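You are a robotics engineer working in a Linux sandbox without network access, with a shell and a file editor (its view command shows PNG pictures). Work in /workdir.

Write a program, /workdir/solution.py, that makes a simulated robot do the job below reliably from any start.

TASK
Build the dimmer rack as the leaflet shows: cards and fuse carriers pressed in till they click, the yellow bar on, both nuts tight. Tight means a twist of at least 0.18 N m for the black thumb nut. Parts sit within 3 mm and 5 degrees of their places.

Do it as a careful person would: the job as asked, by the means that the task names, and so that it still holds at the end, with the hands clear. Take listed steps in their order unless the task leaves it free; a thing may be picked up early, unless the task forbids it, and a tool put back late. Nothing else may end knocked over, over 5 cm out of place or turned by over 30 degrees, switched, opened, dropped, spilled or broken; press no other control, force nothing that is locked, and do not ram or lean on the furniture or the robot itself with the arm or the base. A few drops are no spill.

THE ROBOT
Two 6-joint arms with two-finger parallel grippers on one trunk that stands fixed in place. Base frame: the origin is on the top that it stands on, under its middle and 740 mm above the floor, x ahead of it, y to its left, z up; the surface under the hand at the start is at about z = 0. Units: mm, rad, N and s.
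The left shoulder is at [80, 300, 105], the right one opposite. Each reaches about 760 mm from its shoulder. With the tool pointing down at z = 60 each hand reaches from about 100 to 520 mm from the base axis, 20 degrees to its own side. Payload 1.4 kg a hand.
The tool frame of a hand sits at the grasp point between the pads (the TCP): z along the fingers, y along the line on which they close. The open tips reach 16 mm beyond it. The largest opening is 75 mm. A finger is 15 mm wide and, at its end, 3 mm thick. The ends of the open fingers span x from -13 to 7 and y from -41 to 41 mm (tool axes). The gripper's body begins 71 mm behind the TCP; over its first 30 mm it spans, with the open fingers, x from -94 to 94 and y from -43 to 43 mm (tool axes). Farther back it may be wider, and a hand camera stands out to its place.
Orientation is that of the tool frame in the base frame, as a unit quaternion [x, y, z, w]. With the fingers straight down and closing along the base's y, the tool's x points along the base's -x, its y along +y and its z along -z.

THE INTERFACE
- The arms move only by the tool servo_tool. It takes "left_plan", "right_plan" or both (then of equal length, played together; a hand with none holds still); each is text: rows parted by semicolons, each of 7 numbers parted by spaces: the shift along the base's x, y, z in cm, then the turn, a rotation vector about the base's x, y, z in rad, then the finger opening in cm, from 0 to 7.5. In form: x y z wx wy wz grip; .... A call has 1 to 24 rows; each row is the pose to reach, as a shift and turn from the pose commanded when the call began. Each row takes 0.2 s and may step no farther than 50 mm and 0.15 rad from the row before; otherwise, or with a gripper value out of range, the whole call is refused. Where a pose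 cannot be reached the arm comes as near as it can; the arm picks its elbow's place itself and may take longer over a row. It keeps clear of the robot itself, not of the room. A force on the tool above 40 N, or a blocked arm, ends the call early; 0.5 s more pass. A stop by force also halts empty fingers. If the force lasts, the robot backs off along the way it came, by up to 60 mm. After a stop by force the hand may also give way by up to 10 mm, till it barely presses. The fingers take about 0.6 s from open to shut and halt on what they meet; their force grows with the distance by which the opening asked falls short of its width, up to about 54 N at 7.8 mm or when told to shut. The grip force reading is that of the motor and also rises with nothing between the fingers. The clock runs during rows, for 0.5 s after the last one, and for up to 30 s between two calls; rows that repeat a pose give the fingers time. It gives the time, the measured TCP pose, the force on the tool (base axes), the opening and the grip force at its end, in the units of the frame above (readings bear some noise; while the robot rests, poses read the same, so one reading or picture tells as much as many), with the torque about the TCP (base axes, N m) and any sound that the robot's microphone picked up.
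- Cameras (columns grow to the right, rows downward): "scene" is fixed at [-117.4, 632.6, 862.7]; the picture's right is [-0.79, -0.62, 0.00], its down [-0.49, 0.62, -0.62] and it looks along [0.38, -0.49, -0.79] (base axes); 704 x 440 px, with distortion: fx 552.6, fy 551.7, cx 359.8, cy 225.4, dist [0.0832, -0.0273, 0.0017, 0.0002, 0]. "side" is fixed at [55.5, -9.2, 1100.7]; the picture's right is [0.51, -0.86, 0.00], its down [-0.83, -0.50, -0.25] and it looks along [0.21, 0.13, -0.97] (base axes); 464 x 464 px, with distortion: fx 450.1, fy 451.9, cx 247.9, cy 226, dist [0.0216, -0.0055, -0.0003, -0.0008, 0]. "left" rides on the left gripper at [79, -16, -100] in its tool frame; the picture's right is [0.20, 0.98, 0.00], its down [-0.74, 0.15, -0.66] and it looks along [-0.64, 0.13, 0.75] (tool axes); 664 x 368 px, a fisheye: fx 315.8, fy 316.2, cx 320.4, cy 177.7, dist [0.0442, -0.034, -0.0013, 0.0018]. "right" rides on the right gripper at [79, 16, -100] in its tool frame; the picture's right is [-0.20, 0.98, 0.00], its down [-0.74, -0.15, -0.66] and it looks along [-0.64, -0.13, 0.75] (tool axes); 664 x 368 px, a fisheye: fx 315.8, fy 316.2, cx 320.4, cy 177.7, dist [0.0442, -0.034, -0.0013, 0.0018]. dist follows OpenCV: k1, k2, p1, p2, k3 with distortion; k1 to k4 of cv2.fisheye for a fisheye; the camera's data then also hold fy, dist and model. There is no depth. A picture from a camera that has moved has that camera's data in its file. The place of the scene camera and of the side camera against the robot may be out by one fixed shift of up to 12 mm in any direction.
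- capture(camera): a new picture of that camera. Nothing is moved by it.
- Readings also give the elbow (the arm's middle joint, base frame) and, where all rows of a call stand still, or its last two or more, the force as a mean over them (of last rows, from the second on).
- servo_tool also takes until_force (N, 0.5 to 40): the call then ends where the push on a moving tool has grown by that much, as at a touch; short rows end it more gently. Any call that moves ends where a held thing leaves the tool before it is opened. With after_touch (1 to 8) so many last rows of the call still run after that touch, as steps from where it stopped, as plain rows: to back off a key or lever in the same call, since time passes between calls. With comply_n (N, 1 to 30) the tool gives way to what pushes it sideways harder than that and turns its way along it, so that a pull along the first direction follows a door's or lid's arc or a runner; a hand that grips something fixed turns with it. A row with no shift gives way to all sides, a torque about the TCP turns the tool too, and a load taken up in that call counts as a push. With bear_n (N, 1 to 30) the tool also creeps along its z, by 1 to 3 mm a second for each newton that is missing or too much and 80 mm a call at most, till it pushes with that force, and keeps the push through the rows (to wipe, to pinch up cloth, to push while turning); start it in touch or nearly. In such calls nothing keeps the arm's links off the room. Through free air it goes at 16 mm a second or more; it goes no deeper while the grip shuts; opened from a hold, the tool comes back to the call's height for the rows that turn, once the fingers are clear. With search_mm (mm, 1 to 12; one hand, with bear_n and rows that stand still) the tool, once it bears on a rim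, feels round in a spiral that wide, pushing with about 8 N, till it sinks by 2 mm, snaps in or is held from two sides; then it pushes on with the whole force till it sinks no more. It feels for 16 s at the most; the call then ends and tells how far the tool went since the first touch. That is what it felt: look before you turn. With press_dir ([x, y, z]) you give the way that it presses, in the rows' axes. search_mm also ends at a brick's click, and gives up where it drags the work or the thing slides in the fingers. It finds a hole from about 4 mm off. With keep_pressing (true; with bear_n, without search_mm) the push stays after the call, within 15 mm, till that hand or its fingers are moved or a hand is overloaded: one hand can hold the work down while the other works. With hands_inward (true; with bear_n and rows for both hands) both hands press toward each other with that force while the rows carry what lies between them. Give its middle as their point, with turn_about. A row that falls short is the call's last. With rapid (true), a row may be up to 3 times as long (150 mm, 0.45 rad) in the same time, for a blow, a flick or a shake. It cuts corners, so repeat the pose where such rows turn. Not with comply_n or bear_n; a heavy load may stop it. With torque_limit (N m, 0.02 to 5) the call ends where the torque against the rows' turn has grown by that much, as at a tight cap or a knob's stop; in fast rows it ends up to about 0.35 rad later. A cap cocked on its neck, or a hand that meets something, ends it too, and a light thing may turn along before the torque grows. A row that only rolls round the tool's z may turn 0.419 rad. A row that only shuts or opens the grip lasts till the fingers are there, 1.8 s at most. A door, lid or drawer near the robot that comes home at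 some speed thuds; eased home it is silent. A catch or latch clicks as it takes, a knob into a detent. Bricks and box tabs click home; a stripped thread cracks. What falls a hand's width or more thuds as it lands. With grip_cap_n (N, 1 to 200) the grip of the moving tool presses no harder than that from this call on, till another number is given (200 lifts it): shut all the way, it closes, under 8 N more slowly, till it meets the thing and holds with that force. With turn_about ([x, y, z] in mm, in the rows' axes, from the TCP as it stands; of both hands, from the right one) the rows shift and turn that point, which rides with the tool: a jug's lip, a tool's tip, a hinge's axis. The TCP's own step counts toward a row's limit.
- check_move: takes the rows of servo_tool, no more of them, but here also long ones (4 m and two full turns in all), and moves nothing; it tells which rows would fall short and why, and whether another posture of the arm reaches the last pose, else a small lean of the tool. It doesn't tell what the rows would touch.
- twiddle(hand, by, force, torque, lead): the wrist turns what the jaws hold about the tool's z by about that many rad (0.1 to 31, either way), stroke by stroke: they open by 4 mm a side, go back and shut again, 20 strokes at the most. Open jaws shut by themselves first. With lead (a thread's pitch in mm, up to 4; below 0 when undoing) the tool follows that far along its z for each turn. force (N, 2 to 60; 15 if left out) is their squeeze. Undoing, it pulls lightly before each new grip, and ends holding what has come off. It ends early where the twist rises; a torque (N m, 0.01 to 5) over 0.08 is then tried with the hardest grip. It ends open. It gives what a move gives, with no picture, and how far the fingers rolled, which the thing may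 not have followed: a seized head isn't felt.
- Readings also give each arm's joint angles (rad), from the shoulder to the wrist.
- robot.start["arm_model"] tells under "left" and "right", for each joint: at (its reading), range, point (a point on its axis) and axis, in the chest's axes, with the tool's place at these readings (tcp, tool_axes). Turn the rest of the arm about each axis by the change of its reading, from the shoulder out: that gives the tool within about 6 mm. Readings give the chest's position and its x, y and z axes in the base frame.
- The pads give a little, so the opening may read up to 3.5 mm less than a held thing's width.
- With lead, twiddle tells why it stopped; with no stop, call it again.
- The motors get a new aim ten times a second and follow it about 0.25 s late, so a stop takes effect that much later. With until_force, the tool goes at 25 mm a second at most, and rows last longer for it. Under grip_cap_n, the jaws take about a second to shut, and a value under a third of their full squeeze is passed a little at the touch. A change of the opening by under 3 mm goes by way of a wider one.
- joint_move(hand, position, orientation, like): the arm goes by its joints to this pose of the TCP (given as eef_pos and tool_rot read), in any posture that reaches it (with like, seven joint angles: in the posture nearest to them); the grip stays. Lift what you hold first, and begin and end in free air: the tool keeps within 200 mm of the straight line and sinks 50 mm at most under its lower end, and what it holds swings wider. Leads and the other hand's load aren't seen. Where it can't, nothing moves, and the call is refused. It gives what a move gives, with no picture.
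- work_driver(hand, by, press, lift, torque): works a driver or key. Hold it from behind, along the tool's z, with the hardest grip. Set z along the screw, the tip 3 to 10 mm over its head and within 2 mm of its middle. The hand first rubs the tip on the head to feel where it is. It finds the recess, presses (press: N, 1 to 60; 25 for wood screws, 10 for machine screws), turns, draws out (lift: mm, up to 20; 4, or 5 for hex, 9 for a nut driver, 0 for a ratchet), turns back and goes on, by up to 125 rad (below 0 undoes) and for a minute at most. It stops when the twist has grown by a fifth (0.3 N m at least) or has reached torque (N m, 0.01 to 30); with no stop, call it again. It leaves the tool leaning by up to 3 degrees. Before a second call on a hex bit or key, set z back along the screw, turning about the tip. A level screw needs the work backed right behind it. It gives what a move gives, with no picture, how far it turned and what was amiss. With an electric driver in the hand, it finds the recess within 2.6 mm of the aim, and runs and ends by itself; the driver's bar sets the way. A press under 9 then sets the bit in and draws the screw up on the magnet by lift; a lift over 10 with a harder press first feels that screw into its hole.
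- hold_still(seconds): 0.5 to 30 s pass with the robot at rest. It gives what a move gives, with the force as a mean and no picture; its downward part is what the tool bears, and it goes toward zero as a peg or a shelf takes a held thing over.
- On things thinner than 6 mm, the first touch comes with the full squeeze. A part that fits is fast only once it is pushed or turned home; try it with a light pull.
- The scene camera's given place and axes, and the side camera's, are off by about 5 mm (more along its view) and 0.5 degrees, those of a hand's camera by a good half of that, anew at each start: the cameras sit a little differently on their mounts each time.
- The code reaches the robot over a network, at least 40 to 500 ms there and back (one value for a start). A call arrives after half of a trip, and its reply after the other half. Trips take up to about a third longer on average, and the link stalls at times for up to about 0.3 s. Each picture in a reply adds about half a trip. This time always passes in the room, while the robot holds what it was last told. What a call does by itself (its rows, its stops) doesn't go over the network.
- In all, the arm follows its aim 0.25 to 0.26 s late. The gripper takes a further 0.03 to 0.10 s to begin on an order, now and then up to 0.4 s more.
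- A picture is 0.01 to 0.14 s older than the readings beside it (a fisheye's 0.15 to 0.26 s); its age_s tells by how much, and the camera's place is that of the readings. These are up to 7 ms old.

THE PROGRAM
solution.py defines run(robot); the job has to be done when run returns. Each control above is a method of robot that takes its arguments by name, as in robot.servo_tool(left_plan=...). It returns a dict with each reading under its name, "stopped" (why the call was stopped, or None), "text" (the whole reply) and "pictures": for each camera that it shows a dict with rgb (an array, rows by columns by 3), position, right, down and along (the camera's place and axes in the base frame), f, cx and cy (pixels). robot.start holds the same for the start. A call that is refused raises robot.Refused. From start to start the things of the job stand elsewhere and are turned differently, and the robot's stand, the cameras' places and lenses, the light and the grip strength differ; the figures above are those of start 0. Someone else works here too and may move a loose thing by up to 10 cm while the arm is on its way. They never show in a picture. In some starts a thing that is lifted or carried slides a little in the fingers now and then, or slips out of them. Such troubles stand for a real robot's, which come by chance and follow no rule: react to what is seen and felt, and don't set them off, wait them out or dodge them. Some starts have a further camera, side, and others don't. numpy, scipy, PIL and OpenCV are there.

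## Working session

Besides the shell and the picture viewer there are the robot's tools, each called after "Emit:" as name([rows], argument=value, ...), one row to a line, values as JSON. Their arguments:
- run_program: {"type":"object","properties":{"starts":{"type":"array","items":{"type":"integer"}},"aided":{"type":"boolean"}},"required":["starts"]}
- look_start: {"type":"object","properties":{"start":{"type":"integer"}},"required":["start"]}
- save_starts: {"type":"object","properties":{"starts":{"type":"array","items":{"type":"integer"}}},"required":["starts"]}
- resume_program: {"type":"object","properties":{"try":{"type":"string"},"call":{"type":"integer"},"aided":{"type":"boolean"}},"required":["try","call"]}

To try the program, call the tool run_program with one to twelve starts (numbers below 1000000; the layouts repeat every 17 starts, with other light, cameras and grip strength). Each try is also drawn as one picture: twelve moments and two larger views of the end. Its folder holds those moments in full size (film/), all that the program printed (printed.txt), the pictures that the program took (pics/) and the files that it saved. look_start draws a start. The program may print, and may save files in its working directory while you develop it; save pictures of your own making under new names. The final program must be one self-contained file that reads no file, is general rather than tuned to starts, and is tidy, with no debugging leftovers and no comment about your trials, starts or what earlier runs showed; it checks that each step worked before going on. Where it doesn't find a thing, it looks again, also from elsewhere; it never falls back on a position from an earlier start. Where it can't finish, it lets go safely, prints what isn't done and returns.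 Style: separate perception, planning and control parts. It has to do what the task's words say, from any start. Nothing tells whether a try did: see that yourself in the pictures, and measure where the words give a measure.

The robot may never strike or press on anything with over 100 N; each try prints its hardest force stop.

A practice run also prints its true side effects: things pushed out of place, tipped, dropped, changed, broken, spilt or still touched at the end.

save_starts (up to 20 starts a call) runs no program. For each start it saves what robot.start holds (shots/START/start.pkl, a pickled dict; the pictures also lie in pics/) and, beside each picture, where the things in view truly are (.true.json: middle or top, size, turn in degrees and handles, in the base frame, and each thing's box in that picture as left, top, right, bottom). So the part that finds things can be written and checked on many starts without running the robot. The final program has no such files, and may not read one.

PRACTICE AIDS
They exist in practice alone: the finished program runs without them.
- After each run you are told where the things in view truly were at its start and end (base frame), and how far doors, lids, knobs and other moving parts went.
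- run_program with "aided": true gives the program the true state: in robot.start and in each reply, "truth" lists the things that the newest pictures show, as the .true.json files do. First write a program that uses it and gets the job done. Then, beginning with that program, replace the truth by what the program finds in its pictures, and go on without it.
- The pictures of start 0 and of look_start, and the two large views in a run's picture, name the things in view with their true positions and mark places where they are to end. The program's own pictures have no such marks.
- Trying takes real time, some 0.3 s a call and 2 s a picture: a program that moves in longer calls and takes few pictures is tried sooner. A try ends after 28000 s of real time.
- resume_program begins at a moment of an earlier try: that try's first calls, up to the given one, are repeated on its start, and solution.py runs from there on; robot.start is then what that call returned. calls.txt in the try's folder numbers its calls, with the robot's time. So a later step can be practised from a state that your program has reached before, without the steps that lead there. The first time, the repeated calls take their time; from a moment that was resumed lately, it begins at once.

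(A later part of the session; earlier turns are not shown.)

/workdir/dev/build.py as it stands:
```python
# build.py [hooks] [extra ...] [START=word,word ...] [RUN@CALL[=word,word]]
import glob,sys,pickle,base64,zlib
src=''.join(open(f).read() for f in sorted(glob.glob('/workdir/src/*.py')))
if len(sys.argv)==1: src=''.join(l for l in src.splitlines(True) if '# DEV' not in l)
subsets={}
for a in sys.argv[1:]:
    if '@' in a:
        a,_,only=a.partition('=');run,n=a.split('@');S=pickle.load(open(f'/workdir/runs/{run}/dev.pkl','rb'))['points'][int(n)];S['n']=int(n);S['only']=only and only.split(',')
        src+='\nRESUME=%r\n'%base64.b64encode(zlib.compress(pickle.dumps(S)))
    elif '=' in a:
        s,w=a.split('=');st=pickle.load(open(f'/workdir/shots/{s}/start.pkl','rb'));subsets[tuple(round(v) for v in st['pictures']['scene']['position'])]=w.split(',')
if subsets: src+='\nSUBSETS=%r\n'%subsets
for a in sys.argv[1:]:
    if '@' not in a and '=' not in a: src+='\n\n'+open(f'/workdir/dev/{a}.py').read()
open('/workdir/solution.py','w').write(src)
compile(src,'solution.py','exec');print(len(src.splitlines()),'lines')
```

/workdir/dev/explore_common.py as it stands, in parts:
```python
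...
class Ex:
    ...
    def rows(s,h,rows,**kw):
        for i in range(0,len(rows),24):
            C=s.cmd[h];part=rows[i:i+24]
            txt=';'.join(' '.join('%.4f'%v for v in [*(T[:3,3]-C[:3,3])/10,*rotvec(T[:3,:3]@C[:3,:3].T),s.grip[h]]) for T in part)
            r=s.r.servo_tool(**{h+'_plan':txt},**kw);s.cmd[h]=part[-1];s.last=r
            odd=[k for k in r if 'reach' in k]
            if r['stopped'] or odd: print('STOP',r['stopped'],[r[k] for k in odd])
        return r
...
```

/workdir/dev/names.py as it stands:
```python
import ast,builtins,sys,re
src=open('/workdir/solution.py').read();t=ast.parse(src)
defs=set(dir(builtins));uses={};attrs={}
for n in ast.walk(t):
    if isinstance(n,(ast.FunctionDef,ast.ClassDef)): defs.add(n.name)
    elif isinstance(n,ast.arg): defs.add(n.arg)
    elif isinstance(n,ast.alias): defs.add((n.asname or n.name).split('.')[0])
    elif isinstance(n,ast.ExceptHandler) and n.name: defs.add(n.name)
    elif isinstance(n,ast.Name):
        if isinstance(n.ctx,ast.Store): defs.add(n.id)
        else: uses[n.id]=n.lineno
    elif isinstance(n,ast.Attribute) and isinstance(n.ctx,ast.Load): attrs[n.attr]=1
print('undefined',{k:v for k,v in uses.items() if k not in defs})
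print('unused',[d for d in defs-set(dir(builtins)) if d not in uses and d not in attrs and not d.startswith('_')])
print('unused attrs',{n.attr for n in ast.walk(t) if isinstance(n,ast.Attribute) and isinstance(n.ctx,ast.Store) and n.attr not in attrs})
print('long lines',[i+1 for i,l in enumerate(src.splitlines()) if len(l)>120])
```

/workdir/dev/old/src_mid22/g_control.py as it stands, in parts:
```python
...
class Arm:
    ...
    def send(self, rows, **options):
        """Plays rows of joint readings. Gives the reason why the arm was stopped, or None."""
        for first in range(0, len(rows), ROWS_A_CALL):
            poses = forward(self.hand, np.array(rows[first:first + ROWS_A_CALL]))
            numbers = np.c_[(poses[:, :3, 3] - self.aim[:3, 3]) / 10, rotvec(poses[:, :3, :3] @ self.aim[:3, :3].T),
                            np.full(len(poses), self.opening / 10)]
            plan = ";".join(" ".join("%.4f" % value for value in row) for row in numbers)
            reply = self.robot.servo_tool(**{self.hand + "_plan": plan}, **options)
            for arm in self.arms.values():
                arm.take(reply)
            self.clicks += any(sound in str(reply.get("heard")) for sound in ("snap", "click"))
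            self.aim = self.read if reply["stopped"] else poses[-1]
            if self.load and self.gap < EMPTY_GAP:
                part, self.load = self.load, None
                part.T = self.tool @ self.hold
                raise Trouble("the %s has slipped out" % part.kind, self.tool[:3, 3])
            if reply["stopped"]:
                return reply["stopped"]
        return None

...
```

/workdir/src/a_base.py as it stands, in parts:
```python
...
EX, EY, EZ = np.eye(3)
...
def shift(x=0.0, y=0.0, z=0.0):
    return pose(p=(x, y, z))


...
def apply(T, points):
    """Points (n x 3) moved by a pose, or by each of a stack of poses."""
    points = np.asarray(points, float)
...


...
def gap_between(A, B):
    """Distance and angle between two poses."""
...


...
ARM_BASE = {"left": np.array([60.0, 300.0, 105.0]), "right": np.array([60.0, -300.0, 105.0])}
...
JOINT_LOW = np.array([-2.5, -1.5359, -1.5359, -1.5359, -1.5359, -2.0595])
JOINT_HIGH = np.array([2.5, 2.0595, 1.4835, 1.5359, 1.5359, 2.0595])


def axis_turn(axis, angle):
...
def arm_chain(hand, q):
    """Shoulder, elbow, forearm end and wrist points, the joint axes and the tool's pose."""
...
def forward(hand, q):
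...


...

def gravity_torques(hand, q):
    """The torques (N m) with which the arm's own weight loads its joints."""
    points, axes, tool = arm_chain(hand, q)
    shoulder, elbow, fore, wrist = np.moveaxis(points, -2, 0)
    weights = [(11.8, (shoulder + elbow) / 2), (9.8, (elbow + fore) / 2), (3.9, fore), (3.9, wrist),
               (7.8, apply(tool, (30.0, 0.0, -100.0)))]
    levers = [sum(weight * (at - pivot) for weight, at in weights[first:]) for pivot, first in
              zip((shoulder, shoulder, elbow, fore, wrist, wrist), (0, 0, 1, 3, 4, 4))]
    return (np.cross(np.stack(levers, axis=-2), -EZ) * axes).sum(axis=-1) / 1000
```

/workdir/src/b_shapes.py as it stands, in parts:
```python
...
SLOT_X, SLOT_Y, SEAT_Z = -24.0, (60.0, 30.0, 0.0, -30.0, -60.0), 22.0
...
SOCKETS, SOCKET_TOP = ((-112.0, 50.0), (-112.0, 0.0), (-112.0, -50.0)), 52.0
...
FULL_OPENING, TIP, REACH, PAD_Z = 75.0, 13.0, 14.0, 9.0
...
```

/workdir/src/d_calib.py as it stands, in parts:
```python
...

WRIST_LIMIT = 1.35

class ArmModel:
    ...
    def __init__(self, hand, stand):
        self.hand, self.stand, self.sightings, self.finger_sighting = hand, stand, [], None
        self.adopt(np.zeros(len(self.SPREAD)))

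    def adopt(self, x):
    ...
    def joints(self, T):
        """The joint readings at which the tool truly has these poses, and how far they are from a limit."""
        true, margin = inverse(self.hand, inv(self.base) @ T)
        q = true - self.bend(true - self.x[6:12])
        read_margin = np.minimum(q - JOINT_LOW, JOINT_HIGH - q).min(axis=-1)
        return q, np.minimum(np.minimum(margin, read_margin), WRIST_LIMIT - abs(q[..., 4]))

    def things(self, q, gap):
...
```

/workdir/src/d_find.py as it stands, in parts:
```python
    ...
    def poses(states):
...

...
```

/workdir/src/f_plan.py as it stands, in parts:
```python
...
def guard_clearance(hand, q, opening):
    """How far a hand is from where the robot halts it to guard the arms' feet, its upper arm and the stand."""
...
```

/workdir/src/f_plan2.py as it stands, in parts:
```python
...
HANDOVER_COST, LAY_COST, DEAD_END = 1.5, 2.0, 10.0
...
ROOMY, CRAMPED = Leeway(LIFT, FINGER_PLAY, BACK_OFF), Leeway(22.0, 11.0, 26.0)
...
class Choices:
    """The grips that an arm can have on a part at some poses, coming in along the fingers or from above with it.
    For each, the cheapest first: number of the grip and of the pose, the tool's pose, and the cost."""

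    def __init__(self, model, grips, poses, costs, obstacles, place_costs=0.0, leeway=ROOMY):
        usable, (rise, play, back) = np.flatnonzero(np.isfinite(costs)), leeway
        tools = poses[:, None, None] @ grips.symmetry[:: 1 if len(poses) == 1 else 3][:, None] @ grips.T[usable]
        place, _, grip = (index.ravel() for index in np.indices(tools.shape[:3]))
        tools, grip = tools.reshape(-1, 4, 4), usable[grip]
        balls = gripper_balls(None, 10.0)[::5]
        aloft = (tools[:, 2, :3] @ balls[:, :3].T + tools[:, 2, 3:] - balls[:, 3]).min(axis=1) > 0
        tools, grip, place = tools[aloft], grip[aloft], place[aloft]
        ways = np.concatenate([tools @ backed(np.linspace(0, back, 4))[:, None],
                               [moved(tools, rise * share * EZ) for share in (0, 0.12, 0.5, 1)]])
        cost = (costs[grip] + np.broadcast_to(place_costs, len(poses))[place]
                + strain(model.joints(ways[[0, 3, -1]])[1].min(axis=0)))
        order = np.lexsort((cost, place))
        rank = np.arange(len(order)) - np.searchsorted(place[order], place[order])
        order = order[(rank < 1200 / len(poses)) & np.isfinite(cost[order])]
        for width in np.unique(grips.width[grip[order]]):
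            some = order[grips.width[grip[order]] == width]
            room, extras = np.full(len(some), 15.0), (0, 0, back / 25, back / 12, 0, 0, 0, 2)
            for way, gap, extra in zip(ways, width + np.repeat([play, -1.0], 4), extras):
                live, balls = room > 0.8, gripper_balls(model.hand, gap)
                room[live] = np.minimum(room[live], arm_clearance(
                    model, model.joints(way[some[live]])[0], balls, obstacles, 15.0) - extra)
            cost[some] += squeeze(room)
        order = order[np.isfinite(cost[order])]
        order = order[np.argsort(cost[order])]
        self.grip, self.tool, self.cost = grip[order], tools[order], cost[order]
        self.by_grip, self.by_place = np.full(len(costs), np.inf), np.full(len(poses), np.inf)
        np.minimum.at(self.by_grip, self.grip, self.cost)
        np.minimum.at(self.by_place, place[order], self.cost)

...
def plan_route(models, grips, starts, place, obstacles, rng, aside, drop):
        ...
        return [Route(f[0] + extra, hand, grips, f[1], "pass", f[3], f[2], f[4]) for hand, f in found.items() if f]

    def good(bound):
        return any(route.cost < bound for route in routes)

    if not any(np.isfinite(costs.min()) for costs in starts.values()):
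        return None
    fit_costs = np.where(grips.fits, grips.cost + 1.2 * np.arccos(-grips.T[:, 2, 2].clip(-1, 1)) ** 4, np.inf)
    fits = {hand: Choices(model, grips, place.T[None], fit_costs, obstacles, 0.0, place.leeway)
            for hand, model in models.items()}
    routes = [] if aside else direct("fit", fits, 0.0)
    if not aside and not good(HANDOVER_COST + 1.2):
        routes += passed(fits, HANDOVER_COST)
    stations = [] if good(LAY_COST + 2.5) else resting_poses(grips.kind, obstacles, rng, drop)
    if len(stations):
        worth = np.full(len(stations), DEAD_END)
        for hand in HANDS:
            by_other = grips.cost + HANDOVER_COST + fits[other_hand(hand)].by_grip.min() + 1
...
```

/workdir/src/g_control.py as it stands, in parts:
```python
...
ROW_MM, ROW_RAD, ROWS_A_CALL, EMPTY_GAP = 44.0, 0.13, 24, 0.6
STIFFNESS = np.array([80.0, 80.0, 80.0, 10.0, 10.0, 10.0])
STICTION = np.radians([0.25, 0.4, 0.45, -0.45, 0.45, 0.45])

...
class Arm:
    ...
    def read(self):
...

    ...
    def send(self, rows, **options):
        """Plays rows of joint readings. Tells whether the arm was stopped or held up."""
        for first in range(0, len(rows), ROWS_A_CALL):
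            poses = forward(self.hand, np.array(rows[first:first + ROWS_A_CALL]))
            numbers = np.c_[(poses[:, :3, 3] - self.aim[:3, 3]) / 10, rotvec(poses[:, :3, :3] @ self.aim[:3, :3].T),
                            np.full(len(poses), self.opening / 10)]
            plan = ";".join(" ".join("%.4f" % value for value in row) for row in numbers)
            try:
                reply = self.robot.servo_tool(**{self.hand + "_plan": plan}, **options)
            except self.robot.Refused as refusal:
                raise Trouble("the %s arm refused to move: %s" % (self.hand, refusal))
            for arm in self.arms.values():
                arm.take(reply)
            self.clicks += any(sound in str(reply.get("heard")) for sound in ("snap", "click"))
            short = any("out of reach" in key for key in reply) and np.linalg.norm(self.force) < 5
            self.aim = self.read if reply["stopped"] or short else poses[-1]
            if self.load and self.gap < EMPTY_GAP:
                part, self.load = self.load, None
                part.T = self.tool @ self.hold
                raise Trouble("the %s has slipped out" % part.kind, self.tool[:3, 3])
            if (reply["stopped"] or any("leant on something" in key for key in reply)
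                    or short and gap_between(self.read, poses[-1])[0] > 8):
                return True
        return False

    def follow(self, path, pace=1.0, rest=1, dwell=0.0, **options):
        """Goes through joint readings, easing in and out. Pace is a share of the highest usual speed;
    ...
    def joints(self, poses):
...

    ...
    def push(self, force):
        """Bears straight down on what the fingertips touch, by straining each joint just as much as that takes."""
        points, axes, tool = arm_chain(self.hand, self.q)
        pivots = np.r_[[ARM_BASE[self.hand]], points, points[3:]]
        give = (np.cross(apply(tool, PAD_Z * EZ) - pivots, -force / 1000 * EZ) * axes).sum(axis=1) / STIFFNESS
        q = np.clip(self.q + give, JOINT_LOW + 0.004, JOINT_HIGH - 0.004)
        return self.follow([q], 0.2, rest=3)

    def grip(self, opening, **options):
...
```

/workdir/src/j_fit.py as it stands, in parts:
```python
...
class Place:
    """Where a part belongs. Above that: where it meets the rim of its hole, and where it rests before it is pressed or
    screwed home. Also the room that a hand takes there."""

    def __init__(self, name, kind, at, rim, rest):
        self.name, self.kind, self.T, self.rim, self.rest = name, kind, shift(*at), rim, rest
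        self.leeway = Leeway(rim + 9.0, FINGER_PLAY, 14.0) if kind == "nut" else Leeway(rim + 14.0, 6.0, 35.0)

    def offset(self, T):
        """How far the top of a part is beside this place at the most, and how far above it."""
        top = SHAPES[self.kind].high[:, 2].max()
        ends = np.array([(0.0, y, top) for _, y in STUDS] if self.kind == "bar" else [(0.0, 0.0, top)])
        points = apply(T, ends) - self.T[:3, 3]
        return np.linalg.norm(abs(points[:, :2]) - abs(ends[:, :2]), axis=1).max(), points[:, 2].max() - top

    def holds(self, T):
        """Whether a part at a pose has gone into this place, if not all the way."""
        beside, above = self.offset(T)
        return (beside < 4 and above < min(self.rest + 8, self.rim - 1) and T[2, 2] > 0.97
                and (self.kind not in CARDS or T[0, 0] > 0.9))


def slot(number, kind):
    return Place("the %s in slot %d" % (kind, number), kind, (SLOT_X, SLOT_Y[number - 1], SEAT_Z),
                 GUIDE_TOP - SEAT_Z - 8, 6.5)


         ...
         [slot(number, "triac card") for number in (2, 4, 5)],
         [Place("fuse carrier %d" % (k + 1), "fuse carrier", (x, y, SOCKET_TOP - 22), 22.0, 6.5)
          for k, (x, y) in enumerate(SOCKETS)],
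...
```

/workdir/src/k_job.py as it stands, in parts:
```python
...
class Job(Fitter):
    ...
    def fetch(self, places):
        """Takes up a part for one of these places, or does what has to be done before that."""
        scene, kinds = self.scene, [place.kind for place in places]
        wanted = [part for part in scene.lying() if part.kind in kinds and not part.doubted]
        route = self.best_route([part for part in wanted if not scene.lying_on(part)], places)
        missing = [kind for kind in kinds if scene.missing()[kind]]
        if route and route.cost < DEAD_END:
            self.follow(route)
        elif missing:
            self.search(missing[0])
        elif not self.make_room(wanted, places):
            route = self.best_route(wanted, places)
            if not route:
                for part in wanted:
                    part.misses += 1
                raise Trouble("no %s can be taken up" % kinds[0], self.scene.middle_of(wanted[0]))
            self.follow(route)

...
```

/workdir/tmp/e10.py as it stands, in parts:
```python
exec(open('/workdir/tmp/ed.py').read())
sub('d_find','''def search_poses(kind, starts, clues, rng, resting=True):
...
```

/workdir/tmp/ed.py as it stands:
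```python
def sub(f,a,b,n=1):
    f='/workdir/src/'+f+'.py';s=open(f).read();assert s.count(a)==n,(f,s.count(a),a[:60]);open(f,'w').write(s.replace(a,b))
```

```bash
cd /workdir; cat > tmp/e32.py <<'E'
exec(open('/workdir/tmp/ed.py').read())
sub('a_base','''def gravity_torques(hand, q):''','''def bearing(hand, q, force):
    """The joint angles that a soft arm at some others has to aim at for its fingertips to exert a force."""
    points, axes, tool = arm_chain(hand, q)
    levers = apply(tool, PAD_Z * EZ)[..., None, :] - points[..., [0, 0, 1, 2, 3, 3], :]
    give = (np.cross(levers, force / 1000) * axes).sum(axis=-1) / STIFFNESS
    return np.clip(q + give, JOINT_LOW + 0.004, JOINT_HIGH - 0.004)


def gravity_torques(hand, q):''')
sub('a_base','''JOINT_HIGH = np.array([2.5, 2.0595, 1.4835, 1.5359, 1.5359, 2.0595])
''','''JOINT_HIGH = np.array([2.5, 2.0595, 1.4835, 1.5359, 1.5359, 2.0595])
STIFFNESS = np.array([80.0, 80.0, 80.0, 10.0, 10.0, 10.0])
''')
sub('g_control','''STIFFNESS = np.array([80.0, 80.0, 80.0, 10.0, 10.0, 10.0])
''','')
sub('g_control','''        points, axes, tool = arm_chain(self.hand, self.q)
        pivots = np.r_[[ARM_BASE[self.hand]], points, points[3:]]
        give = (np.cross(apply(tool, PAD_Z * EZ) - pivots, -force / 1000 * EZ) * axes).sum(axis=1) / STIFFNESS
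        q = np.clip(self.q + give, JOINT_LOW + 0.004, JOINT_HIGH - 0.004)
        return self.follow([q], 0.2, rest=3)
''','''        return self.follow([bearing(self.hand, self.q, -force * EZ)], 0.2, rest=3)
''')
sub('g_control','''            short = any("out of reach" in key for key in reply) and np.linalg.norm(self.force) < 5
            self.aim = self.read if reply["stopped"] or short else poses[-1]
''','''            self.aim = self.read if reply["stopped"] else poses[-1]
            if any("out of reach" in key for key in reply) and not reply["stopped"]:
                self.aim = forward(self.hand, bearing(self.hand, self.q, -self.force))
            if any("upper arm leant" in key for key in reply):
                self.model.narrow_swing(np.array(rows[first:first + ROWS_A_CALL]))
''')
sub('g_control','''                    or short and gap_between(self.read, poses[-1])[0] > 8):''','''                    or gap_between(self.aim, poses[-1])[0] > 8):''')
sub('d_calib','WRIST_LIMIT = 1.35','WRIST_LIMIT, NARROW_SWING = 1.35, 0.45')
sub('d_calib','''        self.hand, self.stand, self.sightings, self.finger_sighting = hand, stand, [], None
''','''        self.hand, self.stand, self.sightings, self.finger_sighting = hand, stand, [], None
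        self.outward, self.swing = np.sign(ARM_BASE[hand][1]), np.inf
''')
sub('d_calib','''        return q, np.minimum(np.minimum(margin, read_margin), WRIST_LIMIT - abs(q[..., 4]))
''','''        swing_margin = np.maximum(self.swing - self.outward * q[..., 0], 0.0)
        return q, np.min([margin, read_margin, swing_margin, WRIST_LIMIT - abs(q[..., 4])], axis=0)

    def narrow_swing(self, q):
        """If the upper arm has met something on a way that swung it far outward, it is kept from there."""
        if (self.outward * q[:, 0]).max() > NARROW_SWING:
            self.swing = NARROW_SWING
''')
sub('k_job','''        if route and route.cost < DEAD_END:
            self.follow(route)
        elif missing:''','''        if route and route.cost < DEAD_END:
            self.follow(route)
        elif any(np.isfinite(model.swing) for model in scene.models.values()):
            for model in scene.models.values():
                model.swing = np.inf
        elif missing:''')
sub('f_plan2','''    For each, the cheapest first: number of the grip and of the pose, the tool's pose, and the cost."""

    def __init__(self, model, grips, poses, costs, obstacles, place_costs=0.0, leeway=ROOMY):''','''    For each, the cheapest first: number of the grip and of the pose, the tool's pose, and the cost.
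    It costs more if the robot's guard would keep the arm from bearing down there with a given force."""

    def __init__(self, model, grips, poses, costs, obstacles, place_costs=0.0, leeway=ROOMY, force=0.0):''')
sub('f_plan2','''        order = order[np.isfinite(cost[order])]
        order = order[np.argsort(cost[order])]
''','''        order = order[np.isfinite(cost[order])]
        if force and len(order):
            aims = bearing(model.hand, model.joints(tools[order])[0], -force * EZ)
            cost[order] += np.clip(0.2 * (5 - guard_clearance(model.hand, aims, 12.0)), 0, 3)
        order = order[np.argsort(cost[order])]
''')
sub('f_plan2','''obstacles, 0.0, place.leeway)
            for hand, model in models.items()}''','''obstacles, 0.0, place.leeway, place.force)
            for hand, model in models.items()}''')
sub('j_fit','''    screwed home. Also the room that a hand takes there."""

    def __init__(self, name, kind, at, rim, rest):
        self.name, self.kind, self.T, self.rim, self.rest = name, kind, shift(*at), rim, rest
''','''    screwed home. Also the force that it usually takes till it clicks, and the room that a hand takes there."""

    def __init__(self, name, kind, at, rim, rest, force=0.0):
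        self.name, self.kind, self.T, self.rim, self.rest, self.force = name, kind, shift(*at), rim, rest, force
''')
sub('j_fit','GUIDE_TOP - SEAT_Z - 8, 6.5)','GUIDE_TOP - SEAT_Z - 8, 6.5, 18.0)')
sub('j_fit','(x, y, SOCKET_TOP - 22), 22.0, 6.5)','(x, y, SOCKET_TOP - 22), 22.0, 6.5, 14.0)')
E
cp -r src dev/old/src_031b; python3 tmp/e32.py; sed -n 1,15p src/f_plan2.py; grep -n "PAD_Z" src/b_shapes.py | head -3; sed -n 60,85p src/g_control.py; cat dev/dry.py | head -60; grep -n -A8 "^516" tmp/fz/*.txt | cut -c1-200
```

```text
# =====================================================================================
# Planning, part 2: grips, and ways to change the grip on the way to a part's place
# =====================================================================================

BACK_OFF, FINGER_PLAY, LIFT, NUT_WIDTH, STROKE_STEP = 45.0, 16.0, 40.0, 26.0, 0.1
HANDOVER_COST, LAY_COST, DEAD_END = 1.5, 2.0, 10.0
SKEWS, TOUCH_RISE = (0.0, 0.2, -0.2, 0.4, -0.4), 25.0

# The room that a hand takes at a part: how far it rises with it, and how far it opens and draws back without it.
Leeway = collections.namedtuple("Leeway", "rise play back")
ROOMY, CRAMPED = Leeway(LIFT, FINGER_PLAY, BACK_OFF), Leeway(22.0, 11.0, 26.0)


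201:FULL_OPENING, TIP, REACH, PAD_Z = 75.0, 13.0, 14.0, 9.0
        offset = self.raw[:3, 3] - read[:3, 3]
        if np.linalg.norm(offset) < 4:
            self.offsets.append(offset)
        self.raw = moved(read, np.mean(self.offsets[-4:], axis=0))
        return picture

    def send(self, rows, **options):
        """Plays rows of joint readings. Tells whether the arm was stopped or held up."""
        for first in range(0, len(rows), ROWS_A_CALL):
            poses = forward(self.hand, np.array(rows[first:first + ROWS_A_CALL]))
            numbers = np.c_[(poses[:, :3, 3] - self.aim[:3, 3]) / 10, rotvec(poses[:, :3, :3] @ self.aim[:3, :3].T),
                            np.full(len(poses), self.opening / 10)]
            plan = ";".join(" ".join("%.4f" % value for value in row) for row in numbers)
            try:
                reply = self.robot.servo_tool(**{self.hand + "_plan": plan}, **options)
            except self.robot.Refused as refusal:
                raise Trouble("the %s arm refused to move: %s" % (self.hand, refusal))
            for arm in self.arms.values():
                arm.take(reply)
            self.clicks += any(sound in str(reply.get("heard")) for sound in ("snap", "click"))
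            self.aim = self.read if reply["stopped"] else poses[-1]
            if any("out of reach" in key for key in reply) and not reply["stopped"]:
                self.aim = forward(self.hand, bearing(self.hand, self.q, -self.force))
            if any("upper arm leant" in key for key in reply):
                self.model.narrow_swing(np.array(rows[first:first + ROWS_A_CALL]))
            if self.load and self.gap < EMPTY_GAP:
# dry.py RUN [noclick]: plays the job from the first checkpoint with a robot that only follows its rows
exec(open('/workdir/dev/point.py').read());import traceback,types
def log(*a):
    if any(w in str(a[0]) for w in('route','TROUBLE','drag','confirm','no room')): print(*a)
D=pickle.load(open(f'/workdir/runs/{sys.argv[1]}/dev.pkl','rb'));job,sc,D=at(sys.argv[1],min(D['points']))
Scene.look=lambda s,h:types.SimpleNamespace(hand=h,sighting=True)
Scene.locate=lambda *a:True;Scene.strays=lambda *a:[];Looker.note=lambda *a:None
W={};_take=Handler.take
def take(s,arm,part,tool,grips,grip,*a): W[arm.hand]=grips.width[grip]-.5;_take(s,arm,part,tool,grips,grip,*a)
Handler.take=take
_stroke=Fitter.stroke
def stroke(s,arm,*a): W[arm.hand]=25;r=_stroke(s,arm,*a);return r[0],r[1],True
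Fitter.stroke=stroke
_t=Arm.take
def t(s,r): _t(s,r);s.gap=max(s.gap,W.get(s.hand,0))
Arm.take=t
_p=Arm.push
def p(s,f): s.clicks+=f>=12 and(len(sys.argv)<3 or not s.load);s.aim=s.read;return False
Arm.push=p;Fitter.tighten=lambda *a:True
_c=Fitter.confirm
def c(s,part,place,T,v): return _c(s,part,place,place.T if part.kind=='nut' and part.place else T,v)
Fitter.confirm=c
for step in STEPS:
    if not job.finish(step): break
job.wind_up();print(time.process_time())
tmp/fz/b.txt:146:516 5103 control card at [-225. -417.    9.] base [ 154. -351.   11.] tilt -81.0: FAIL HELD turns 5 cpu 27
tmp/fz/b.txt-147-       route control card [-224.95 -416.95    9.01] pick cramped right fit the control card in slot 3 cost 5.2 w43@[10. -1. 91.] z[ 0.   0.6 -0.8] x[ 0.  -0.8 -0.6] False [-14
tmp/fz/b.txt-148-       route control card [-224.35 -416.93   34.23] held right fit the control card in slot 3 cost 0.5 w43@[11. -1. 90.] z[-0.   0.7 -0.7] x[-0.  -0.7 -0.7] False [-13.29  -7.
tmp/fz/b.txt-149-     TROUBLE there is no free way for the right arm 
tmp/fz/b.txt-150-       route control card [-224.35 -416.93   34.23] held right fit the control card in slot 3 cost 0.5 w43@[11. -1. 90.] z[-0.   0.7 -0.7] x[-0.  -0.7 -0.7] False [-13.29  -7.
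tmp/fz/b.txt-151-     TROUBLE there is no free way for the right arm 
tmp/fz/b.txt-152-       route control card [-224.35 -416.93   34.23] held right fit the control card in slot 3 cost 0.5 w43@[11. -1. 90.] z[-0.   0.7 -0.7] x[-0.  -0.7 -0.7] False [-13.29  -7.
tmp/fz/b.txt-153-     TROUBLE there is no free way for the right arm 
tmp/fz/b.txt-154-       route control card [-224.35 -416.93   34.23] held right fit the control card in slot 3 cost 0.5 w43@[11. -1. 90.] z[-0.   0.7 -0.7] x[-0.  -0.7 -0.7] False [-13.29  -7.
```

```bash
cd /workdir; cat > tmp/e33.py <<'E'
exec(open('/workdir/tmp/ed.py').read())
sub('g_control','''                self.aim = forward(self.hand, bearing(self.hand, self.q, -self.force))
''','''                self.aim = forward(self.hand, bearing(self.hand, self.q, -self.force[2] * (self.force[2] > 5) * EZ))
''')
E
python3 tmp/e33.py; python3 dev/build.py hooks; (timeout 250 python3 dev/dry.py 031_start8508 2>&1 | cut -c1-170 | grep -v confirm | tail -32) & (timeout 250 python3 dev/dry.py 031_start8514 2>&1 | cut -c1-170 | grep -v confirm > tmp/d14.txt); wait; echo; tail -32 tmp/d14.txt
```

```text
2806 lines
  route control card [-185.73 -261.94   54.37] held right pass the control card in slot 3 cost 4.1 w2@[-42.  10.  79.] z[-0. -1.  0.] x[ 1. -0. -0.] w11@[ 2.  0. 90.] z[ 
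  route control card [-104.35  -70.62  273.02] held left fit the control card in slot 3 cost 0.4 w11@[ 2. -0. 90.] z[ 0.6  0.  -0.8] x[-0.8 -0.  -0.6] False [-28.43  -0. 
  route power card [ 59.56 189.49  58.28] pick left pass the power card in slot 1 cost 10.2 w11@[11.  0. 92.] z[-0.5  0.  -0.9] x[ 0.9  0.  -0.5] w2@[-41.  10.  79.] z[-0
  route power card [ 59.56 189.49  98.28] held left pass the power card in slot 1 cost 9.7 w11@[11.  0. 92.] z[-0.5  0.  -0.9] x[ 0.9  0.  -0.5] w2@[-41.  10.  79.] z[-0.
  route power card [-15.75 -66.16 208.36] held right pass the power card in slot 1 cost 2.9 w2@[-41.  10.  79.] z[-0.3 -1.   0. ] x[ 1.  -0.3  0. ] w11@[ 9.  0. 92.] z[ 0
  route power card [ 41.27 -33.29 179.47] held left fit the power card in slot 1 cost 0.5 w11@[ 9. -0. 92.] z[ 0.3  0.  -0.9] x[-0.9 -0.  -0.3] False [-18.11  60.   123.2
  route triac card [-57.57 378.48  19.8 ] pick left pass the triac card in slot 2 cost 6.1 w2@[-43.  10.  79.] z[ 0.3 -1.   0. ] x[-1.  -0.3  0. ] w43@[10. -1. 91.] z[ 0.
  route triac card [-57.57 378.48  59.81] held left pass the triac card in slot 2 cost 4.4 w2@[-43.  10.  79.] z[ 0.3 -1.  -0. ] x[-1.  -0.3  0. ] w43@[10. -1. 91.] z[ 0.
  route triac card [-79.21 -54.24 255.03] held right fit the triac card in slot 2 cost 0.7 w43@[10. -1. 91.] z[ 0.   0.6 -0.8] x[ 0.  -0.8 -0.6] False [-14.    22.93 120.
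  route triac card [121.35 -88.81  16.91] pick right pass the triac card in slot 4 cost 5.1 w2@[ 46. -10.  79.] z[-0.3  1.   0. ] x[ 1.   0.3 -0. ] w11@[ 9.  0. 92.] z[ 0
  route triac card [121.37 -88.8   56.91] held right pass the triac card in slot 4 cost 2.7 w2@[ 46. -10.  79.] z[-0.3  1.   0. ] x[ 1.   0.3 -0. ] w11@[ 9.  0. 92.] z[ 0
      no room to open left 75.0 27.2
  route triac card [-153.68 -103.38  181.8 ] held left fit the triac card in slot 4 cost 0.4 w11@[ 9.  0. 92.] z[ 0.5  0.  -0.9] x[-0.9 -0.  -0.5] False [-20.   -30.   12
  route triac card [-160.6   333.56   28.41] pick left pass the triac card in slot 5 cost 5.2 w2@[44. 10. 79.] z[ 0.3 -1.   0. ] x[-1.  -0.3  0. ] w11@[ 1.  0. 92.] z[ 0.
  route triac card [-160.6   333.56   68.41] held left pass the triac card in slot 5 cost 3.8 w2@[44. 10. 79.] z[ 0.3 -1.  -0. ] x[-1.  -0.3  0. ] w11@[10.  0. 90.] z[ 0.
  route triac card [  55.17 -134.36  231.67] held right fit the triac card in slot 5 cost 0.8 w11@[10.  0. 90.] z[ 0.6 -0.  -0.8] x[-0.8 -0.  -0.6] False [-20.43 -60.   1
  route fuse carrier [ -71.72 -413.02   20.49] pick right fit fuse carrier 1 cost 1.1 w16@[ 1.  0. 33.] z[-0.4  0.  -0.9] x[ 0.9  0.  -0.4] False [-113.19   45.56   72.09
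  route fuse carrier [ -71.72 -413.02   60.48] held right fit fuse carrier 1 cost 0.4 w16@[-1.  0. 33.] z[ 0.4  0.  -0.9] x[-0.9  0.  -0.4] False [-113.19   45.56   72.08
  route fuse carrier [-122.11 -250.78   29.58] pick left fit fuse carrier 2 cost 1.1 w16@[ 1.  0. 33.] z[-0.3  0.  -1. ] x[ 1.   0.  -0.3] False [-112.8     3.     72.59]
  route fuse carrier [-122.11 -250.78   69.59] held left fit fuse carrier 2 cost 0.3 w16@[-1.  0. 33.] z[ 0.3  0.  -1. ] x[-1.   0.  -0.3] False [-112.8    3.    72.6]
  route fuse carrier [-175.92 -161.01    7.63] pick right lay fuse carrier 3 cost 5.6 w16@[ 2.  0. 31.] z[-1.   0.   0.1] x[ 0.1 -0.   1. ] False [ -28.08 -324.45   27.77
  route fuse carrier [-175.93 -161.03   47.62] held right lay fuse carrier 3 cost 5.1 w16@[ 2. -0. 31.] z[-1.   0.   0.1] x[0.1 0.  1. ] False [ -29.24 -422.45   19.76]
  route fuse carrier [ -28.61 -431.87    7.36] pick right fit fuse carrier 3 cost 3.2 w16@[ 2.  0. 32.] z[-0.8  0.  -0.6] x[ 0.6  0.  -0.8] False [-116.76  -58.24   68.31
  route fuse carrier [ -28.63 -431.87   47.36] held right fit fuse carrier 3 cost 1.5 w16@[-2.  0. 32.] z[ 0.8  0.  -0.6] x[-0.6  0.  -0.8] False [-116.76  -58.24   68.3 
  route bar [-120.64  252.42   22.97] pick left fit the bar cost 1.8 w14@[0. 1. 9.] z[ 0.  -0.2 -1. ] x[ 0.   1.  -0.2] False [-68.     2.43 121.29]
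  route bar [-120.63  252.42   62.97] held left fit the bar cost 0.8 w14@[0. 1. 9.] z[ 0.  -0.2 -1. ] x[-0.   1.  -0.2] False [-68.     2.43 121.29]
  route nut [-229.79 -159.98    8.06] pick left fit nut 1 cost 1.3 w26@[ 0.  0. 10.] z[-0.1  0.  -1. ] x[ 1.   0.  -0.1] False [-69.26 104.84 132.91]
  route nut [-229.79 -159.98   48.07] held left fit nut 1 cost 0.6 w26@[-0. -0. 10.] z[ 0.1 -0.  -1. ] x[-1.  -0.  -0.1] False [-69.26 104.84 132.92]
  route nut [-221.07 -103.59    7.98] pick left fit nut 2 cost 1.3 w26@[-0.  0.  8.] z[-0.1  0.  -1. ] x[ 1.   0.  -0.1] False [ -68.   -103.46  130.93]
  route nut [-221.07 -103.59   47.98] held left fit nut 2 cost 0.6 w26@[0. 0. 8.] z[ 0.1  0.  -1. ] x[-1.   0.  -0.1] False [ -68.   -103.46  130.94]
The rack is built.
76.497569046

  route control card [  89.6  -285.44   16.13] pick right pass the control card in slot 3 cost 5.0 w2@[45. 10. 79.] z[ 0. -1.  0.] x[-1.  0.  0.] w11@[ 1.  0. 92.] z[ 0.5
  route control card [  89.6  -285.44   56.12] held right pass the control card in slot 3 cost 3.4 w2@[45. 10. 79.] z[-0. -1.  0.] x[-1.  0. -0.] w11@[ 1.  0. 92.] z[ 0.5
  route control card [ 79.41 -37.68 283.01] held left fit the control card in slot 3 cost 0.9 w11@[ 0. -0. 92.] z[ 0.5 -0.  -0.9] x[0.9 0.  0.5] False [-28.5    0.   122.
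  route power card [-22.8  319.95  33.78] pick left pass the power card in slot 1 cost 5.2 w2@[44. 10. 79.] z[ 0.3 -1.   0. ] x[-1.  -0.3  0. ] w11@[ 9.  0. 92.] z[ 0.5  
  route power card [-22.81 319.95  73.79] held left pass the power card in slot 1 cost 3.2 w2@[44. 10. 79.] z[ 0.3 -1.  -0. ] x[-1.  -0.3  0. ] w11@[ 9.  0. 92.] z[ 0.5  
  route power card [-19.98 148.22 178.68] held right fit the power card in slot 1 cost 0.9 w11@[ 9. -0. 92.] z[ 0.5 -0.  -0.9] x[-0.9 -0.  -0.5] False [-20.   60.  122.4]
  route triac card [  -5.06 -191.32   60.51] pick right fit the triac card in slot 2 cost 1.5 w11@[ 9.  0. 92.] z[ 0.5  0.  -0.9] x[-0.9  0.  -0.5] False [-20.    30.   1
  route triac card [  -5.06 -191.33  100.51] held right fit the triac card in slot 2 cost 0.6 w11@[ 9.  0. 92.] z[ 0.5  0.  -0.9] x[-0.9 -0.  -0.5] False [-20.    30.   1
  route triac card [127.15  27.93  18.78] pick right pass the triac card in slot 4 cost 5.8 w2@[-43.  10.  79.] z[ 0.3 -1.   0. ] x[ 1.   0.3 -0. ] w11@[ 9.  0. 92.] z[ 0
  route triac card [127.15  27.93  58.79] held right pass the triac card in slot 4 cost 3.8 w2@[-43.  10.  79.] z[ 0.3 -1.  -0. ] x[1.  0.3 0. ] w11@[ 9.  0. 92.] z[ 0.5 
  route triac card [  61.23 -156.07  258.86] held left fit the triac card in slot 4 cost 0.9 w11@[ 9. -0. 92.] z[ 0.5 -0.  -0.9] x[0.9 0.  0.5] False [-20.   -30.   122.4
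  route triac card [-226.55  222.48   60.92] pick right pass the triac card in slot 5 cost 6.5 w11@[20.  0. 91.] z[-0.8  0.  -0.6] x[ 0.6  0.  -0.8] w11@[ 1.  0. 92.] z[ 
  route triac card [-226.55  222.47  100.93] held right pass the triac card in slot 5 cost 5.0 w11@[20. -0. 91.] z[-0.8 -0.  -0.6] x[ 0.6 -0.  -0.8] w11@[ 1.  0. 92.] z[ 
  route triac card [ 43.14 160.51 189.29] held left fit the triac card in slot 5 cost 0.8 w11@[ 1. -0. 92.] z[ 0.6 -0.  -0.8] x[0.8 0.  0.6] False [-29.71 -60.   121.2 ]
  route fuse carrier [-211.48  -39.19   20.13] pick right fit fuse carrier 1 cost 1.0 w16@[ 1.  0. 33.] z[-0.3  0.  -1. ] x[ 1.   0.  -0.3] False [-112.8    47.     72.59
  route fuse carrier [-211.48  -39.19   60.12] held right fit fuse carrier 1 cost 0.3 w16@[-1.  0. 33.] z[ 0.3  0.  -1. ] x[-1.   0.  -0.3] False [-112.8    47.     72.59
  route fuse carrier [  -9.86 -308.23   28.48] pick right fit fuse carrier 2 cost 1.0 w16@[ 1.  0. 33.] z[-0.3  0.  -1. ] x[ 1.   0.  -0.3] False [-112.8    -3.     72.59
  route fuse carrier [  -9.86 -308.23   68.48] held right fit fuse carrier 2 cost 0.3 w16@[-1. -0. 33.] z[ 0.3 -0.  -1. ] x[-1.  -0.  -0.3] False [-112.8    -3.     72.59
  route fuse carrier [-199.05 -176.96   20.65] pick right fit fuse carrier 3 cost 1.1 w16@[ 0.  0. 30.] z[ 0.  0. -1.] x[-1.  0.  0.] False [-112.   -50.    70.5]
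  route fuse carrier [-199.05 -176.96   60.65] held right fit fuse carrier 3 cost 0.6 w16@[-0. -0. 30.] z[-0. -0. -1.] x[-1.  0.  0.] False [-112.   -50.    70.5]
  route bar [-120.13  252.53   23.25] pick left fit the bar cost 1.2 w14@[0. 1. 9.] z[ 0.  -0.3 -0.9] x[ 0.   0.9 -0.3] False [-68.     4.79 120.66]
  route bar [-120.16  252.54   63.25] held left fit the bar cost 0.7 w14@[-0.  1.  9.] z[-0.  -0.3 -0.9] x[ 0.   0.9 -0.3] False [-68.     4.79 120.65]
  route nut [-146.14 -180.16   15.44] pick right fit nut 1 cost 1.1 w26@[-0.  0. 10.] z[-0.3  0.  -1. ] x[ 1.   0.  -0.3] False [-68.67 102.   132.66]
  route nut [-146.14 -180.16   55.44] held right fit nut 1 cost 0.4 w26@[ 0. -0. 10.] z[ 0.3 -0.  -1. ] x[-1.  -0.  -0.3] False [-68.67 102.   132.66]
  route nut [-160.69 -308.16   10.81] pick cramped right lay nut 2 cost 6.7 w26@[ 0.  0. 11.] z[-0.5  0.  -0.9] x[-0.9  0.   0.5] False [ -66.51 -418.79   19.53]
  route nut [-160.8  -307.32   33.1 ] held right lay nut 2 cost 3.2 w26@[ 1. -0. 12.] z[-0.5  0.  -0.9] x[-0.9 -0.   0.5] False [  32.67 -409.75   20.5 ]
  route nut [  37.19 -405.56    7.  ] pick right fit nut 2 cost 1.0 w26@[-0.  0. 10.] z[-0.3  0.  -1. ] x[ 1.   0.  -0.3] False [ -68.67 -107.    132.66]
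  route nut [  37.19 -405.56   47.  ] held right fit nut 2 cost 0.3 w26@[-0. -0. 10.] z[ 0.3 -0.  -1. ] x[-1.  -0.  -0.3] False [ -68.67 -107.    132.66]
The rack is built.
46.910050655
```

```bash
cd /workdir; grep "route" runs/031_start8508/dev.txt | cut -c1-250 | sed -n 1,12p; echo; grep "route fuse" runs/031_start8508/dev.txt | cut -c1-250 | sed -n 1,12p
```

```text
[459 c50 v18 cpu56]   route control card [-185.73 -261.94   14.37] pick right pass the control card in slot 3 cost 4.6 w2@[-42.  10.  79.] z[ 0. -1.  0.] x[ 1.  0. -0.] w11@[ 9.  0. 92.] z[ 0.5  0.  -0.9] x[-0.9  0.  -0.5] [-117.75  -44.1   231.18]
[497 c59 v20 cpu58]   route control card [-187.09 -262.68   52.02] held right pass the control card in slot 3 cost 4.1 w2@[-43.   9.  79.] z[-0. -1. -0.] x[ 1. -0.  0.] w43@[10.  0. 91.] z[ 0.  -0.3 -0.9] x[ 0.   0.9 -0.3] [  52.22 -198.4   211.84]
[551 c74 v23 cpu59]   route control card [  45.06 -191.11  150.86] held left fit the control card in slot 3 cost 1.0 w43@[10. -0. 90.] z[-0.  -0.3 -0.9] x[ 0.   0.9 -0.3] False [-14.36   3.01 121.39]
[731 c99 v31 cpu64]   route power card [ 59.56 189.49  58.28] pick left pass the power card in slot 1 cost 9.9 w11@[11.  0. 92.] z[-0.5  0.  -0.9] x[ 0.9  0.  -0.5] w2@[-41.  10.  79.] z[-0.3 -1.   0. ] x[ 1.  -0.3  0. ] [ 26.47 -70.14 276.42]
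[780 c108 v33 cpu66]   route power card [ 57.81 189.88  91.25] held left pass the power card in slot 1 cost 9.8 w11@[10. -1. 92.] z[-0.5 -0.  -0.9] x[ 0.9 -0.  -0.5] w2@[-25.  10.  79.] z[-0.3 -1.   0. ] x[ 1.  -0.3  0. ] [   7.31 -113.45  308.46]
[865 c123 v36 cpu69]   route power card [  45.94 -144.46  281.89] held right pass the power card in slot 1 cost 4.5 w2@[-25.   9.  79.] z[-0.3 -1.  -0. ] x[ 1.  -0.3  0. ] w11@[18.  0. 90.] z[ 0.8  0.  -0.6] x[-0.6  0.  -0.8] [-55.88  34.92 231.73]
[949 c138 v39 cpu70]   route power card [-31.09  45.16 196.59] held left fit the power card in slot 1 cost 0.8 w11@[18. -0. 91.] z[ 0.8  0.  -0.6] x[-0.6  0.  -0.8] False [-13.81  59.91 119.03]
[1188 c167 v49 cpu78]   route triac card [121.35 -88.81  16.91] pick right pass the triac card in slot 2 cost 5.6 w2@[ 46. -10.  79.] z[-0.3  1.   0. ] x[ 1.   0.3 -0. ] w11@[ 8.  0. 91.] z[ 0.8  0.  -0.6] x[-0.6  0.  -0.8] [  83.94 -218.27  274.62]
[1242 c179 v51 cpu81]   route triac card [118.56 -92.89  50.56] held right pass the triac card in slot 2 cost 4.7 w2@[46. -9. 80.] z[-0.3  1.   0. ] x[ 1.   0.3 -0. ] w11@[ 8.  0. 91.] z[ 0.9  0.  -0.5] x[-0.5  0.  -0.9] [  53.73 -200.99  262.3 ]
[1317 c194 v54 cpu82]   route triac card [  24.82 -156.35  227.63] held left fit the triac card in slot 2 cost 1.7 w11@[10.  0. 91.] z[ 0.9 -0.  -0.5] x[-0.5 -0.  -0.9] False [-23.01  30.38 118.32]
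[1530 c224 v64 cpu89]   route triac card [-160.6   333.56   28.41] pick left pass the triac card in slot 4 cost 5.0 w2@[44. 10. 79.] z[ 0.3 -1.   0. ] x[-1.  -0.3  0. ] w11@[ 9.  0. 92.] z[ 0.5  0.  -0.9] x[ 0.9 -0.   0.5] [   6.43 -101.69  235.57]
[1589 c237 v66 cpu90]   route triac card [-162.77  334.73   67.01] held left pass the triac card in slot 4 cost 3.3 w2@[44. 10. 79.] z[ 0.3 -1.  -0. ] x[-1.  -0.3 -0. ] w11@[ 9.  0. 92.] z[ 0.5  0.  -0.9] x[ 0.9 -0.   0.5] [ 48.44 -86.72 236.1 ]

[2102 c327 v90 cpu106]   route fuse carrier [ -71.72 -413.02   20.49] pick right fit fuse carrier 1 cost 1.1 w16@[ 1.  0. 33.] z[-0.4  0.  -0.9] x[ 0.9  0.  -0.4] False [-113.19   45.56   72.09]
[2140 c338 v92 cpu108]   route fuse carrier [ -72.54 -413.09   58.24] held right fit fuse carrier 1 cost 0.6 w16@[ 0. -0. 32.] z[ 0.4  0.  -0.9] x[-0.9  0.  -0.4] False [-112.88   46.1    71.12]
[2350 c371 v104 cpu118]   route fuse carrier [-122.11 -250.78   29.58] pick left fit fuse carrier 2 cost 1.1 w16@[ 1.  0. 33.] z[-0.3  0.  -1. ] x[ 1.   0.  -0.3] False [-112.8     3.     72.59]
[2478 c394 v112 cpu142]   route fuse carrier [-141.33 -208.11   28.89] pick right pass fuse carrier 2 cost 3.9 w7@[ 0.  0. 11.] z[-0.3  0.   1. ] x[-1.   0.  -0.3] w16@[ 1.  0. 33.] z[-0.3  0.  -1. ] x[ 1.   0.  -0.3] [  20.33 -142.43  279.56]
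[2524 c405 v114 cpu145]   route fuse carrier [-142.09 -208.73   67.98] held right pass fuse carrier 2 cost 2.9 w7@[-0. -0. 12.] z[0.2 0.  1. ] x[ 1.  -0.  -0.2] w16@[ 0.  0. 33.] z[-0.1  0.  -1. ] x[ 1.   0.  -0.1] [-140.24 -123.57  281.41]
[2578 c408 v115 cpu167]   route fuse carrier [-139.3  -116.34  281.2 ] held right lay fuse carrier 3 cost 8.3 w7@[ 0. -0. 24.] z[-0. -0.  1.] x[ 1. -0.  0.] False [ 102.79 -187.99   37.42]
[2640 c417 v117 cpu173]   route fuse carrier [  99.45 -185.96   20.87] pick left fit fuse carrier 2 cost 2.4 w16@[ 1.  0. 32.] z[-0.7  0.  -0.7] x[-0.7  0.   0.7] False [-120.2     2.2    69.49]
[2696 c429 v121 cpu185]   route fuse carrier [ 101.58 -180.09   16.19] pick left fit fuse carrier 2 cost 3.4 w16@[ 1.  0. 32.] z[-0.7  0.  -0.7] x[-0.7  0.   0.7] False [-120.2     2.2    69.49]
[2739 c442 v123 cpu187]   route fuse carrier [ 100.6  -179.18   48.96] held left fit fuse carrier 2 cost 1.6 w16@[ 2.  0. 32.] z[-0.7  0.  -0.7] x[-0.7 -0.   0.7] False [-120.72    2.29   68.67]
[2890 c470 v131 cpu197]   route fuse carrier [-175.83 -160.95    8.06] pick right pass fuse carrier 3 cost 5.6 w7@[-1.  0. 12.] z[-1.  0. -0.] x[-0.  0.  1.] w16@[ 0.  0. 33.] z[-0.1  0.  -1. ] x[ 1.   0.  -0.1] [ -21.34 -214.38  246.28]
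[2926 c482 v133 cpu199]   route fuse carrier [-175.04 -159.29   45.93] held right pass fuse carrier 3 cost 3.1 w7@[-2. -0. 12.] z[-1.  0.  0.] x[0. 0. 1.] w16@[ 0.  0. 33.] z[ 0.  0. -1.] x[-1.  0.  0.] [  71.55 -153.23  306.72]
[2990 c498 v136 cpu201]   route fuse carrier [  71.42 -142.42  306.38] held left fit fuse carrier 3 cost 0.3 w16@[-0.  1. 34.] z[ 0. -0. -1.] x[-1. -0. -0.] False [-111.35  -49.97   73.62]
```

```bash
cd /workdir; sed 's/^for step in STEPS:/sc.models["left"].narrow_swing(np.array([[0.9,0,0,0,0,0]]));sc.models["right"].narrow_swing(np.array([[-0.9,0,0,0,0,0]]))\nfor step in STEPS:/; s/^job.wind_up();/print([m.swing for m in sc.models.values()]);job.wind_up();/' dev/dry.py > tmp/dry2.py; (timeout 250 python3 tmp/dry2.py 031_start8514 2>&1 | cut -c1-130 | grep -v "confirm\|held" > tmp/d14.txt) & (timeout 250 python3 tmp/dry2.py 031_start8508 2>&1 | cut -c1-130 | grep -v "confirm\|held" > tmp/d8.txt); wait; cat tmp/d14.txt tmp/d8.txt; python3 dev/build.py; python3 dev/names.py; cp solution.py dev/old/solution_032.py; cp -r src dev/old/src_032; grep -n "DEV\|log(" solution.py | head; awk 'length>120' solution.py | head
```

```text
  route control card [  89.6  -285.44   16.13] pick right pass the control card in slot 3 cost 5.1 w2@[45. 10. 79.] z[ 0. -1.  0.]
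  route power card [-22.8  319.95  33.78] pick left pass the power card in slot 1 cost 5.2 w2@[44. 10. 79.] z[ 0.3 -1.   0. ] x[-1
  route triac card [  -5.06 -191.32   60.51] pick right fit the triac card in slot 2 cost 1.5 w11@[ 9.  0. 92.] z[ 0.5  0.  -0.9] 
  route triac card [127.15  27.93  18.78] pick right pass the triac card in slot 4 cost 5.7 w2@[-43.  10.  79.] z[ 0.3 -1.   0. ] 
  route triac card [-226.55  222.48   60.92] pick right pass the triac card in slot 5 cost 6.5 w11@[20.  0. 91.] z[-0.8  0.  -0.6]
  route fuse carrier [-211.48  -39.19   20.13] pick right fit fuse carrier 1 cost 1.0 w16@[ 1.  0. 33.] z[-0.3  0.  -1. ] x[ 1.   
  route fuse carrier [  -9.86 -308.23   28.48] pick right fit fuse carrier 2 cost 1.0 w16@[ 0.  0. 30.] z[ 0.  0. -1.] x[-1.  0.  
  route fuse carrier [-199.05 -176.96   20.65] pick right fit fuse carrier 3 cost 1.1 w16@[ 0.  0. 30.] z[ 0.  0. -1.] x[-1.  0.  
  route bar [-120.13  252.53   23.25] pick left fit the bar cost 1.2 w14@[0. 1. 9.] z[ 0.  -0.3 -0.9] x[ 0.   0.9 -0.3] False [-68
  route nut [-146.14 -180.16   15.44] pick right fit nut 1 cost 1.1 w26@[-0.  0. 10.] z[-0.3  0.  -1. ] x[ 1.   0.  -0.3] False [-
  route nut [-160.69 -308.16   10.81] pick cramped right lay nut 2 cost 6.7 w26@[ 0.  0. 11.] z[-0.5  0.  -0.9] x[-0.9  0.   0.5] 
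  route nut [ -59.04 -433.22    7.  ] pick right fit nut 2 cost 1.0 w26@[-0.  0. 10.] z[-0.3  0.  -1. ] x[ 1.   0.  -0.3] False [ 
[inf, inf]
The rack is built.
53.933708792
  route control card [-185.73 -261.94   14.37] pick right pass the control card in slot 3 cost 4.6 w2@[-42.  10.  79.] z[ 0. -1.  
  route power card [ 59.56 189.49  58.28] pick left pass the power card in slot 1 cost 9.7 w11@[11.  0. 92.] z[-0.5  0.  -0.9] x[ 
  route triac card [121.35 -88.81  16.91] pick right pass the triac card in slot 2 cost 5.2 w2@[ 46. -10.  79.] z[-0.3  1.   0. ] 
  route triac card [-57.57 378.48  19.8 ] pick left pass the triac card in slot 4 cost 5.4 w2@[-43.  10.  79.] z[ 0.3 -1.   0. ] x
  route triac card [-160.6   333.56   28.41] pick left pass the triac card in slot 5 cost 5.0 w2@[44. 10. 79.] z[ 0.3 -1.   0. ] x
  route fuse carrier [ -71.72 -413.02   20.49] pick right fit fuse carrier 1 cost 1.1 w16@[ 1.  0. 33.] z[-0.4  0.  -0.9] x[ 0.9  
  route fuse carrier [-122.11 -250.78   29.58] pick left fit fuse carrier 2 cost 1.1 w16@[ 1.  0. 33.] z[-0.3  0.  -1. ] x[ 1.   0
  route fuse carrier [-175.92 -161.01    7.63] pick right lay fuse carrier 3 cost 5.7 w16@[ 2.  0. 31.] z[-1.   0.   0.1] x[ 0.1 -
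  route fuse carrier [ -57.65 -316.21   15.36] pick right fit fuse carrier 3 cost 2.9 w16@[ 1.  0. 32.] z[-0.7  0.  -0.7] x[ 0.7  
  route bar [-120.64  252.42   22.97] pick left fit the bar cost 1.8 w14@[0. 1. 9.] z[ 0.  -0.2 -1. ] x[ 0.   1.  -0.2] False [-68
  route nut [-229.79 -159.98    8.06] pick left fit nut 1 cost 1.3 w26@[ 0.  0. 10.] z[-0.1  0.  -1. ] x[ 1.   0.  -0.1] False [-6
  route nut [-221.07 -103.59    7.98] pick left fit nut 2 cost 1.3 w26@[-0.  0.  8.] z[-0.1  0.  -1. ] x[ 1.   0.  -0.1] False [ -
[inf, inf]
The rack is built.
80.287152281
2701 lines
undefined {}
unused []
unused attrs set()
long lines []
477:    logs = np.log(np.asarray(rgb, np.float32) / np.float32(white) + np.float32(0.05))
664:        self.fits = np.log(fits + np.float32(0.15) * fits[..., ANY:]).astype(np.float16)
836:    plain = samples[(abs(np.log(samples[:, 2] / samples[:, 0])) < 0.3)
837:                    & (abs(np.log(samples[:, 1] ** 2 / samples[:, 0] / samples[:, 2])) < 0.3)]
```

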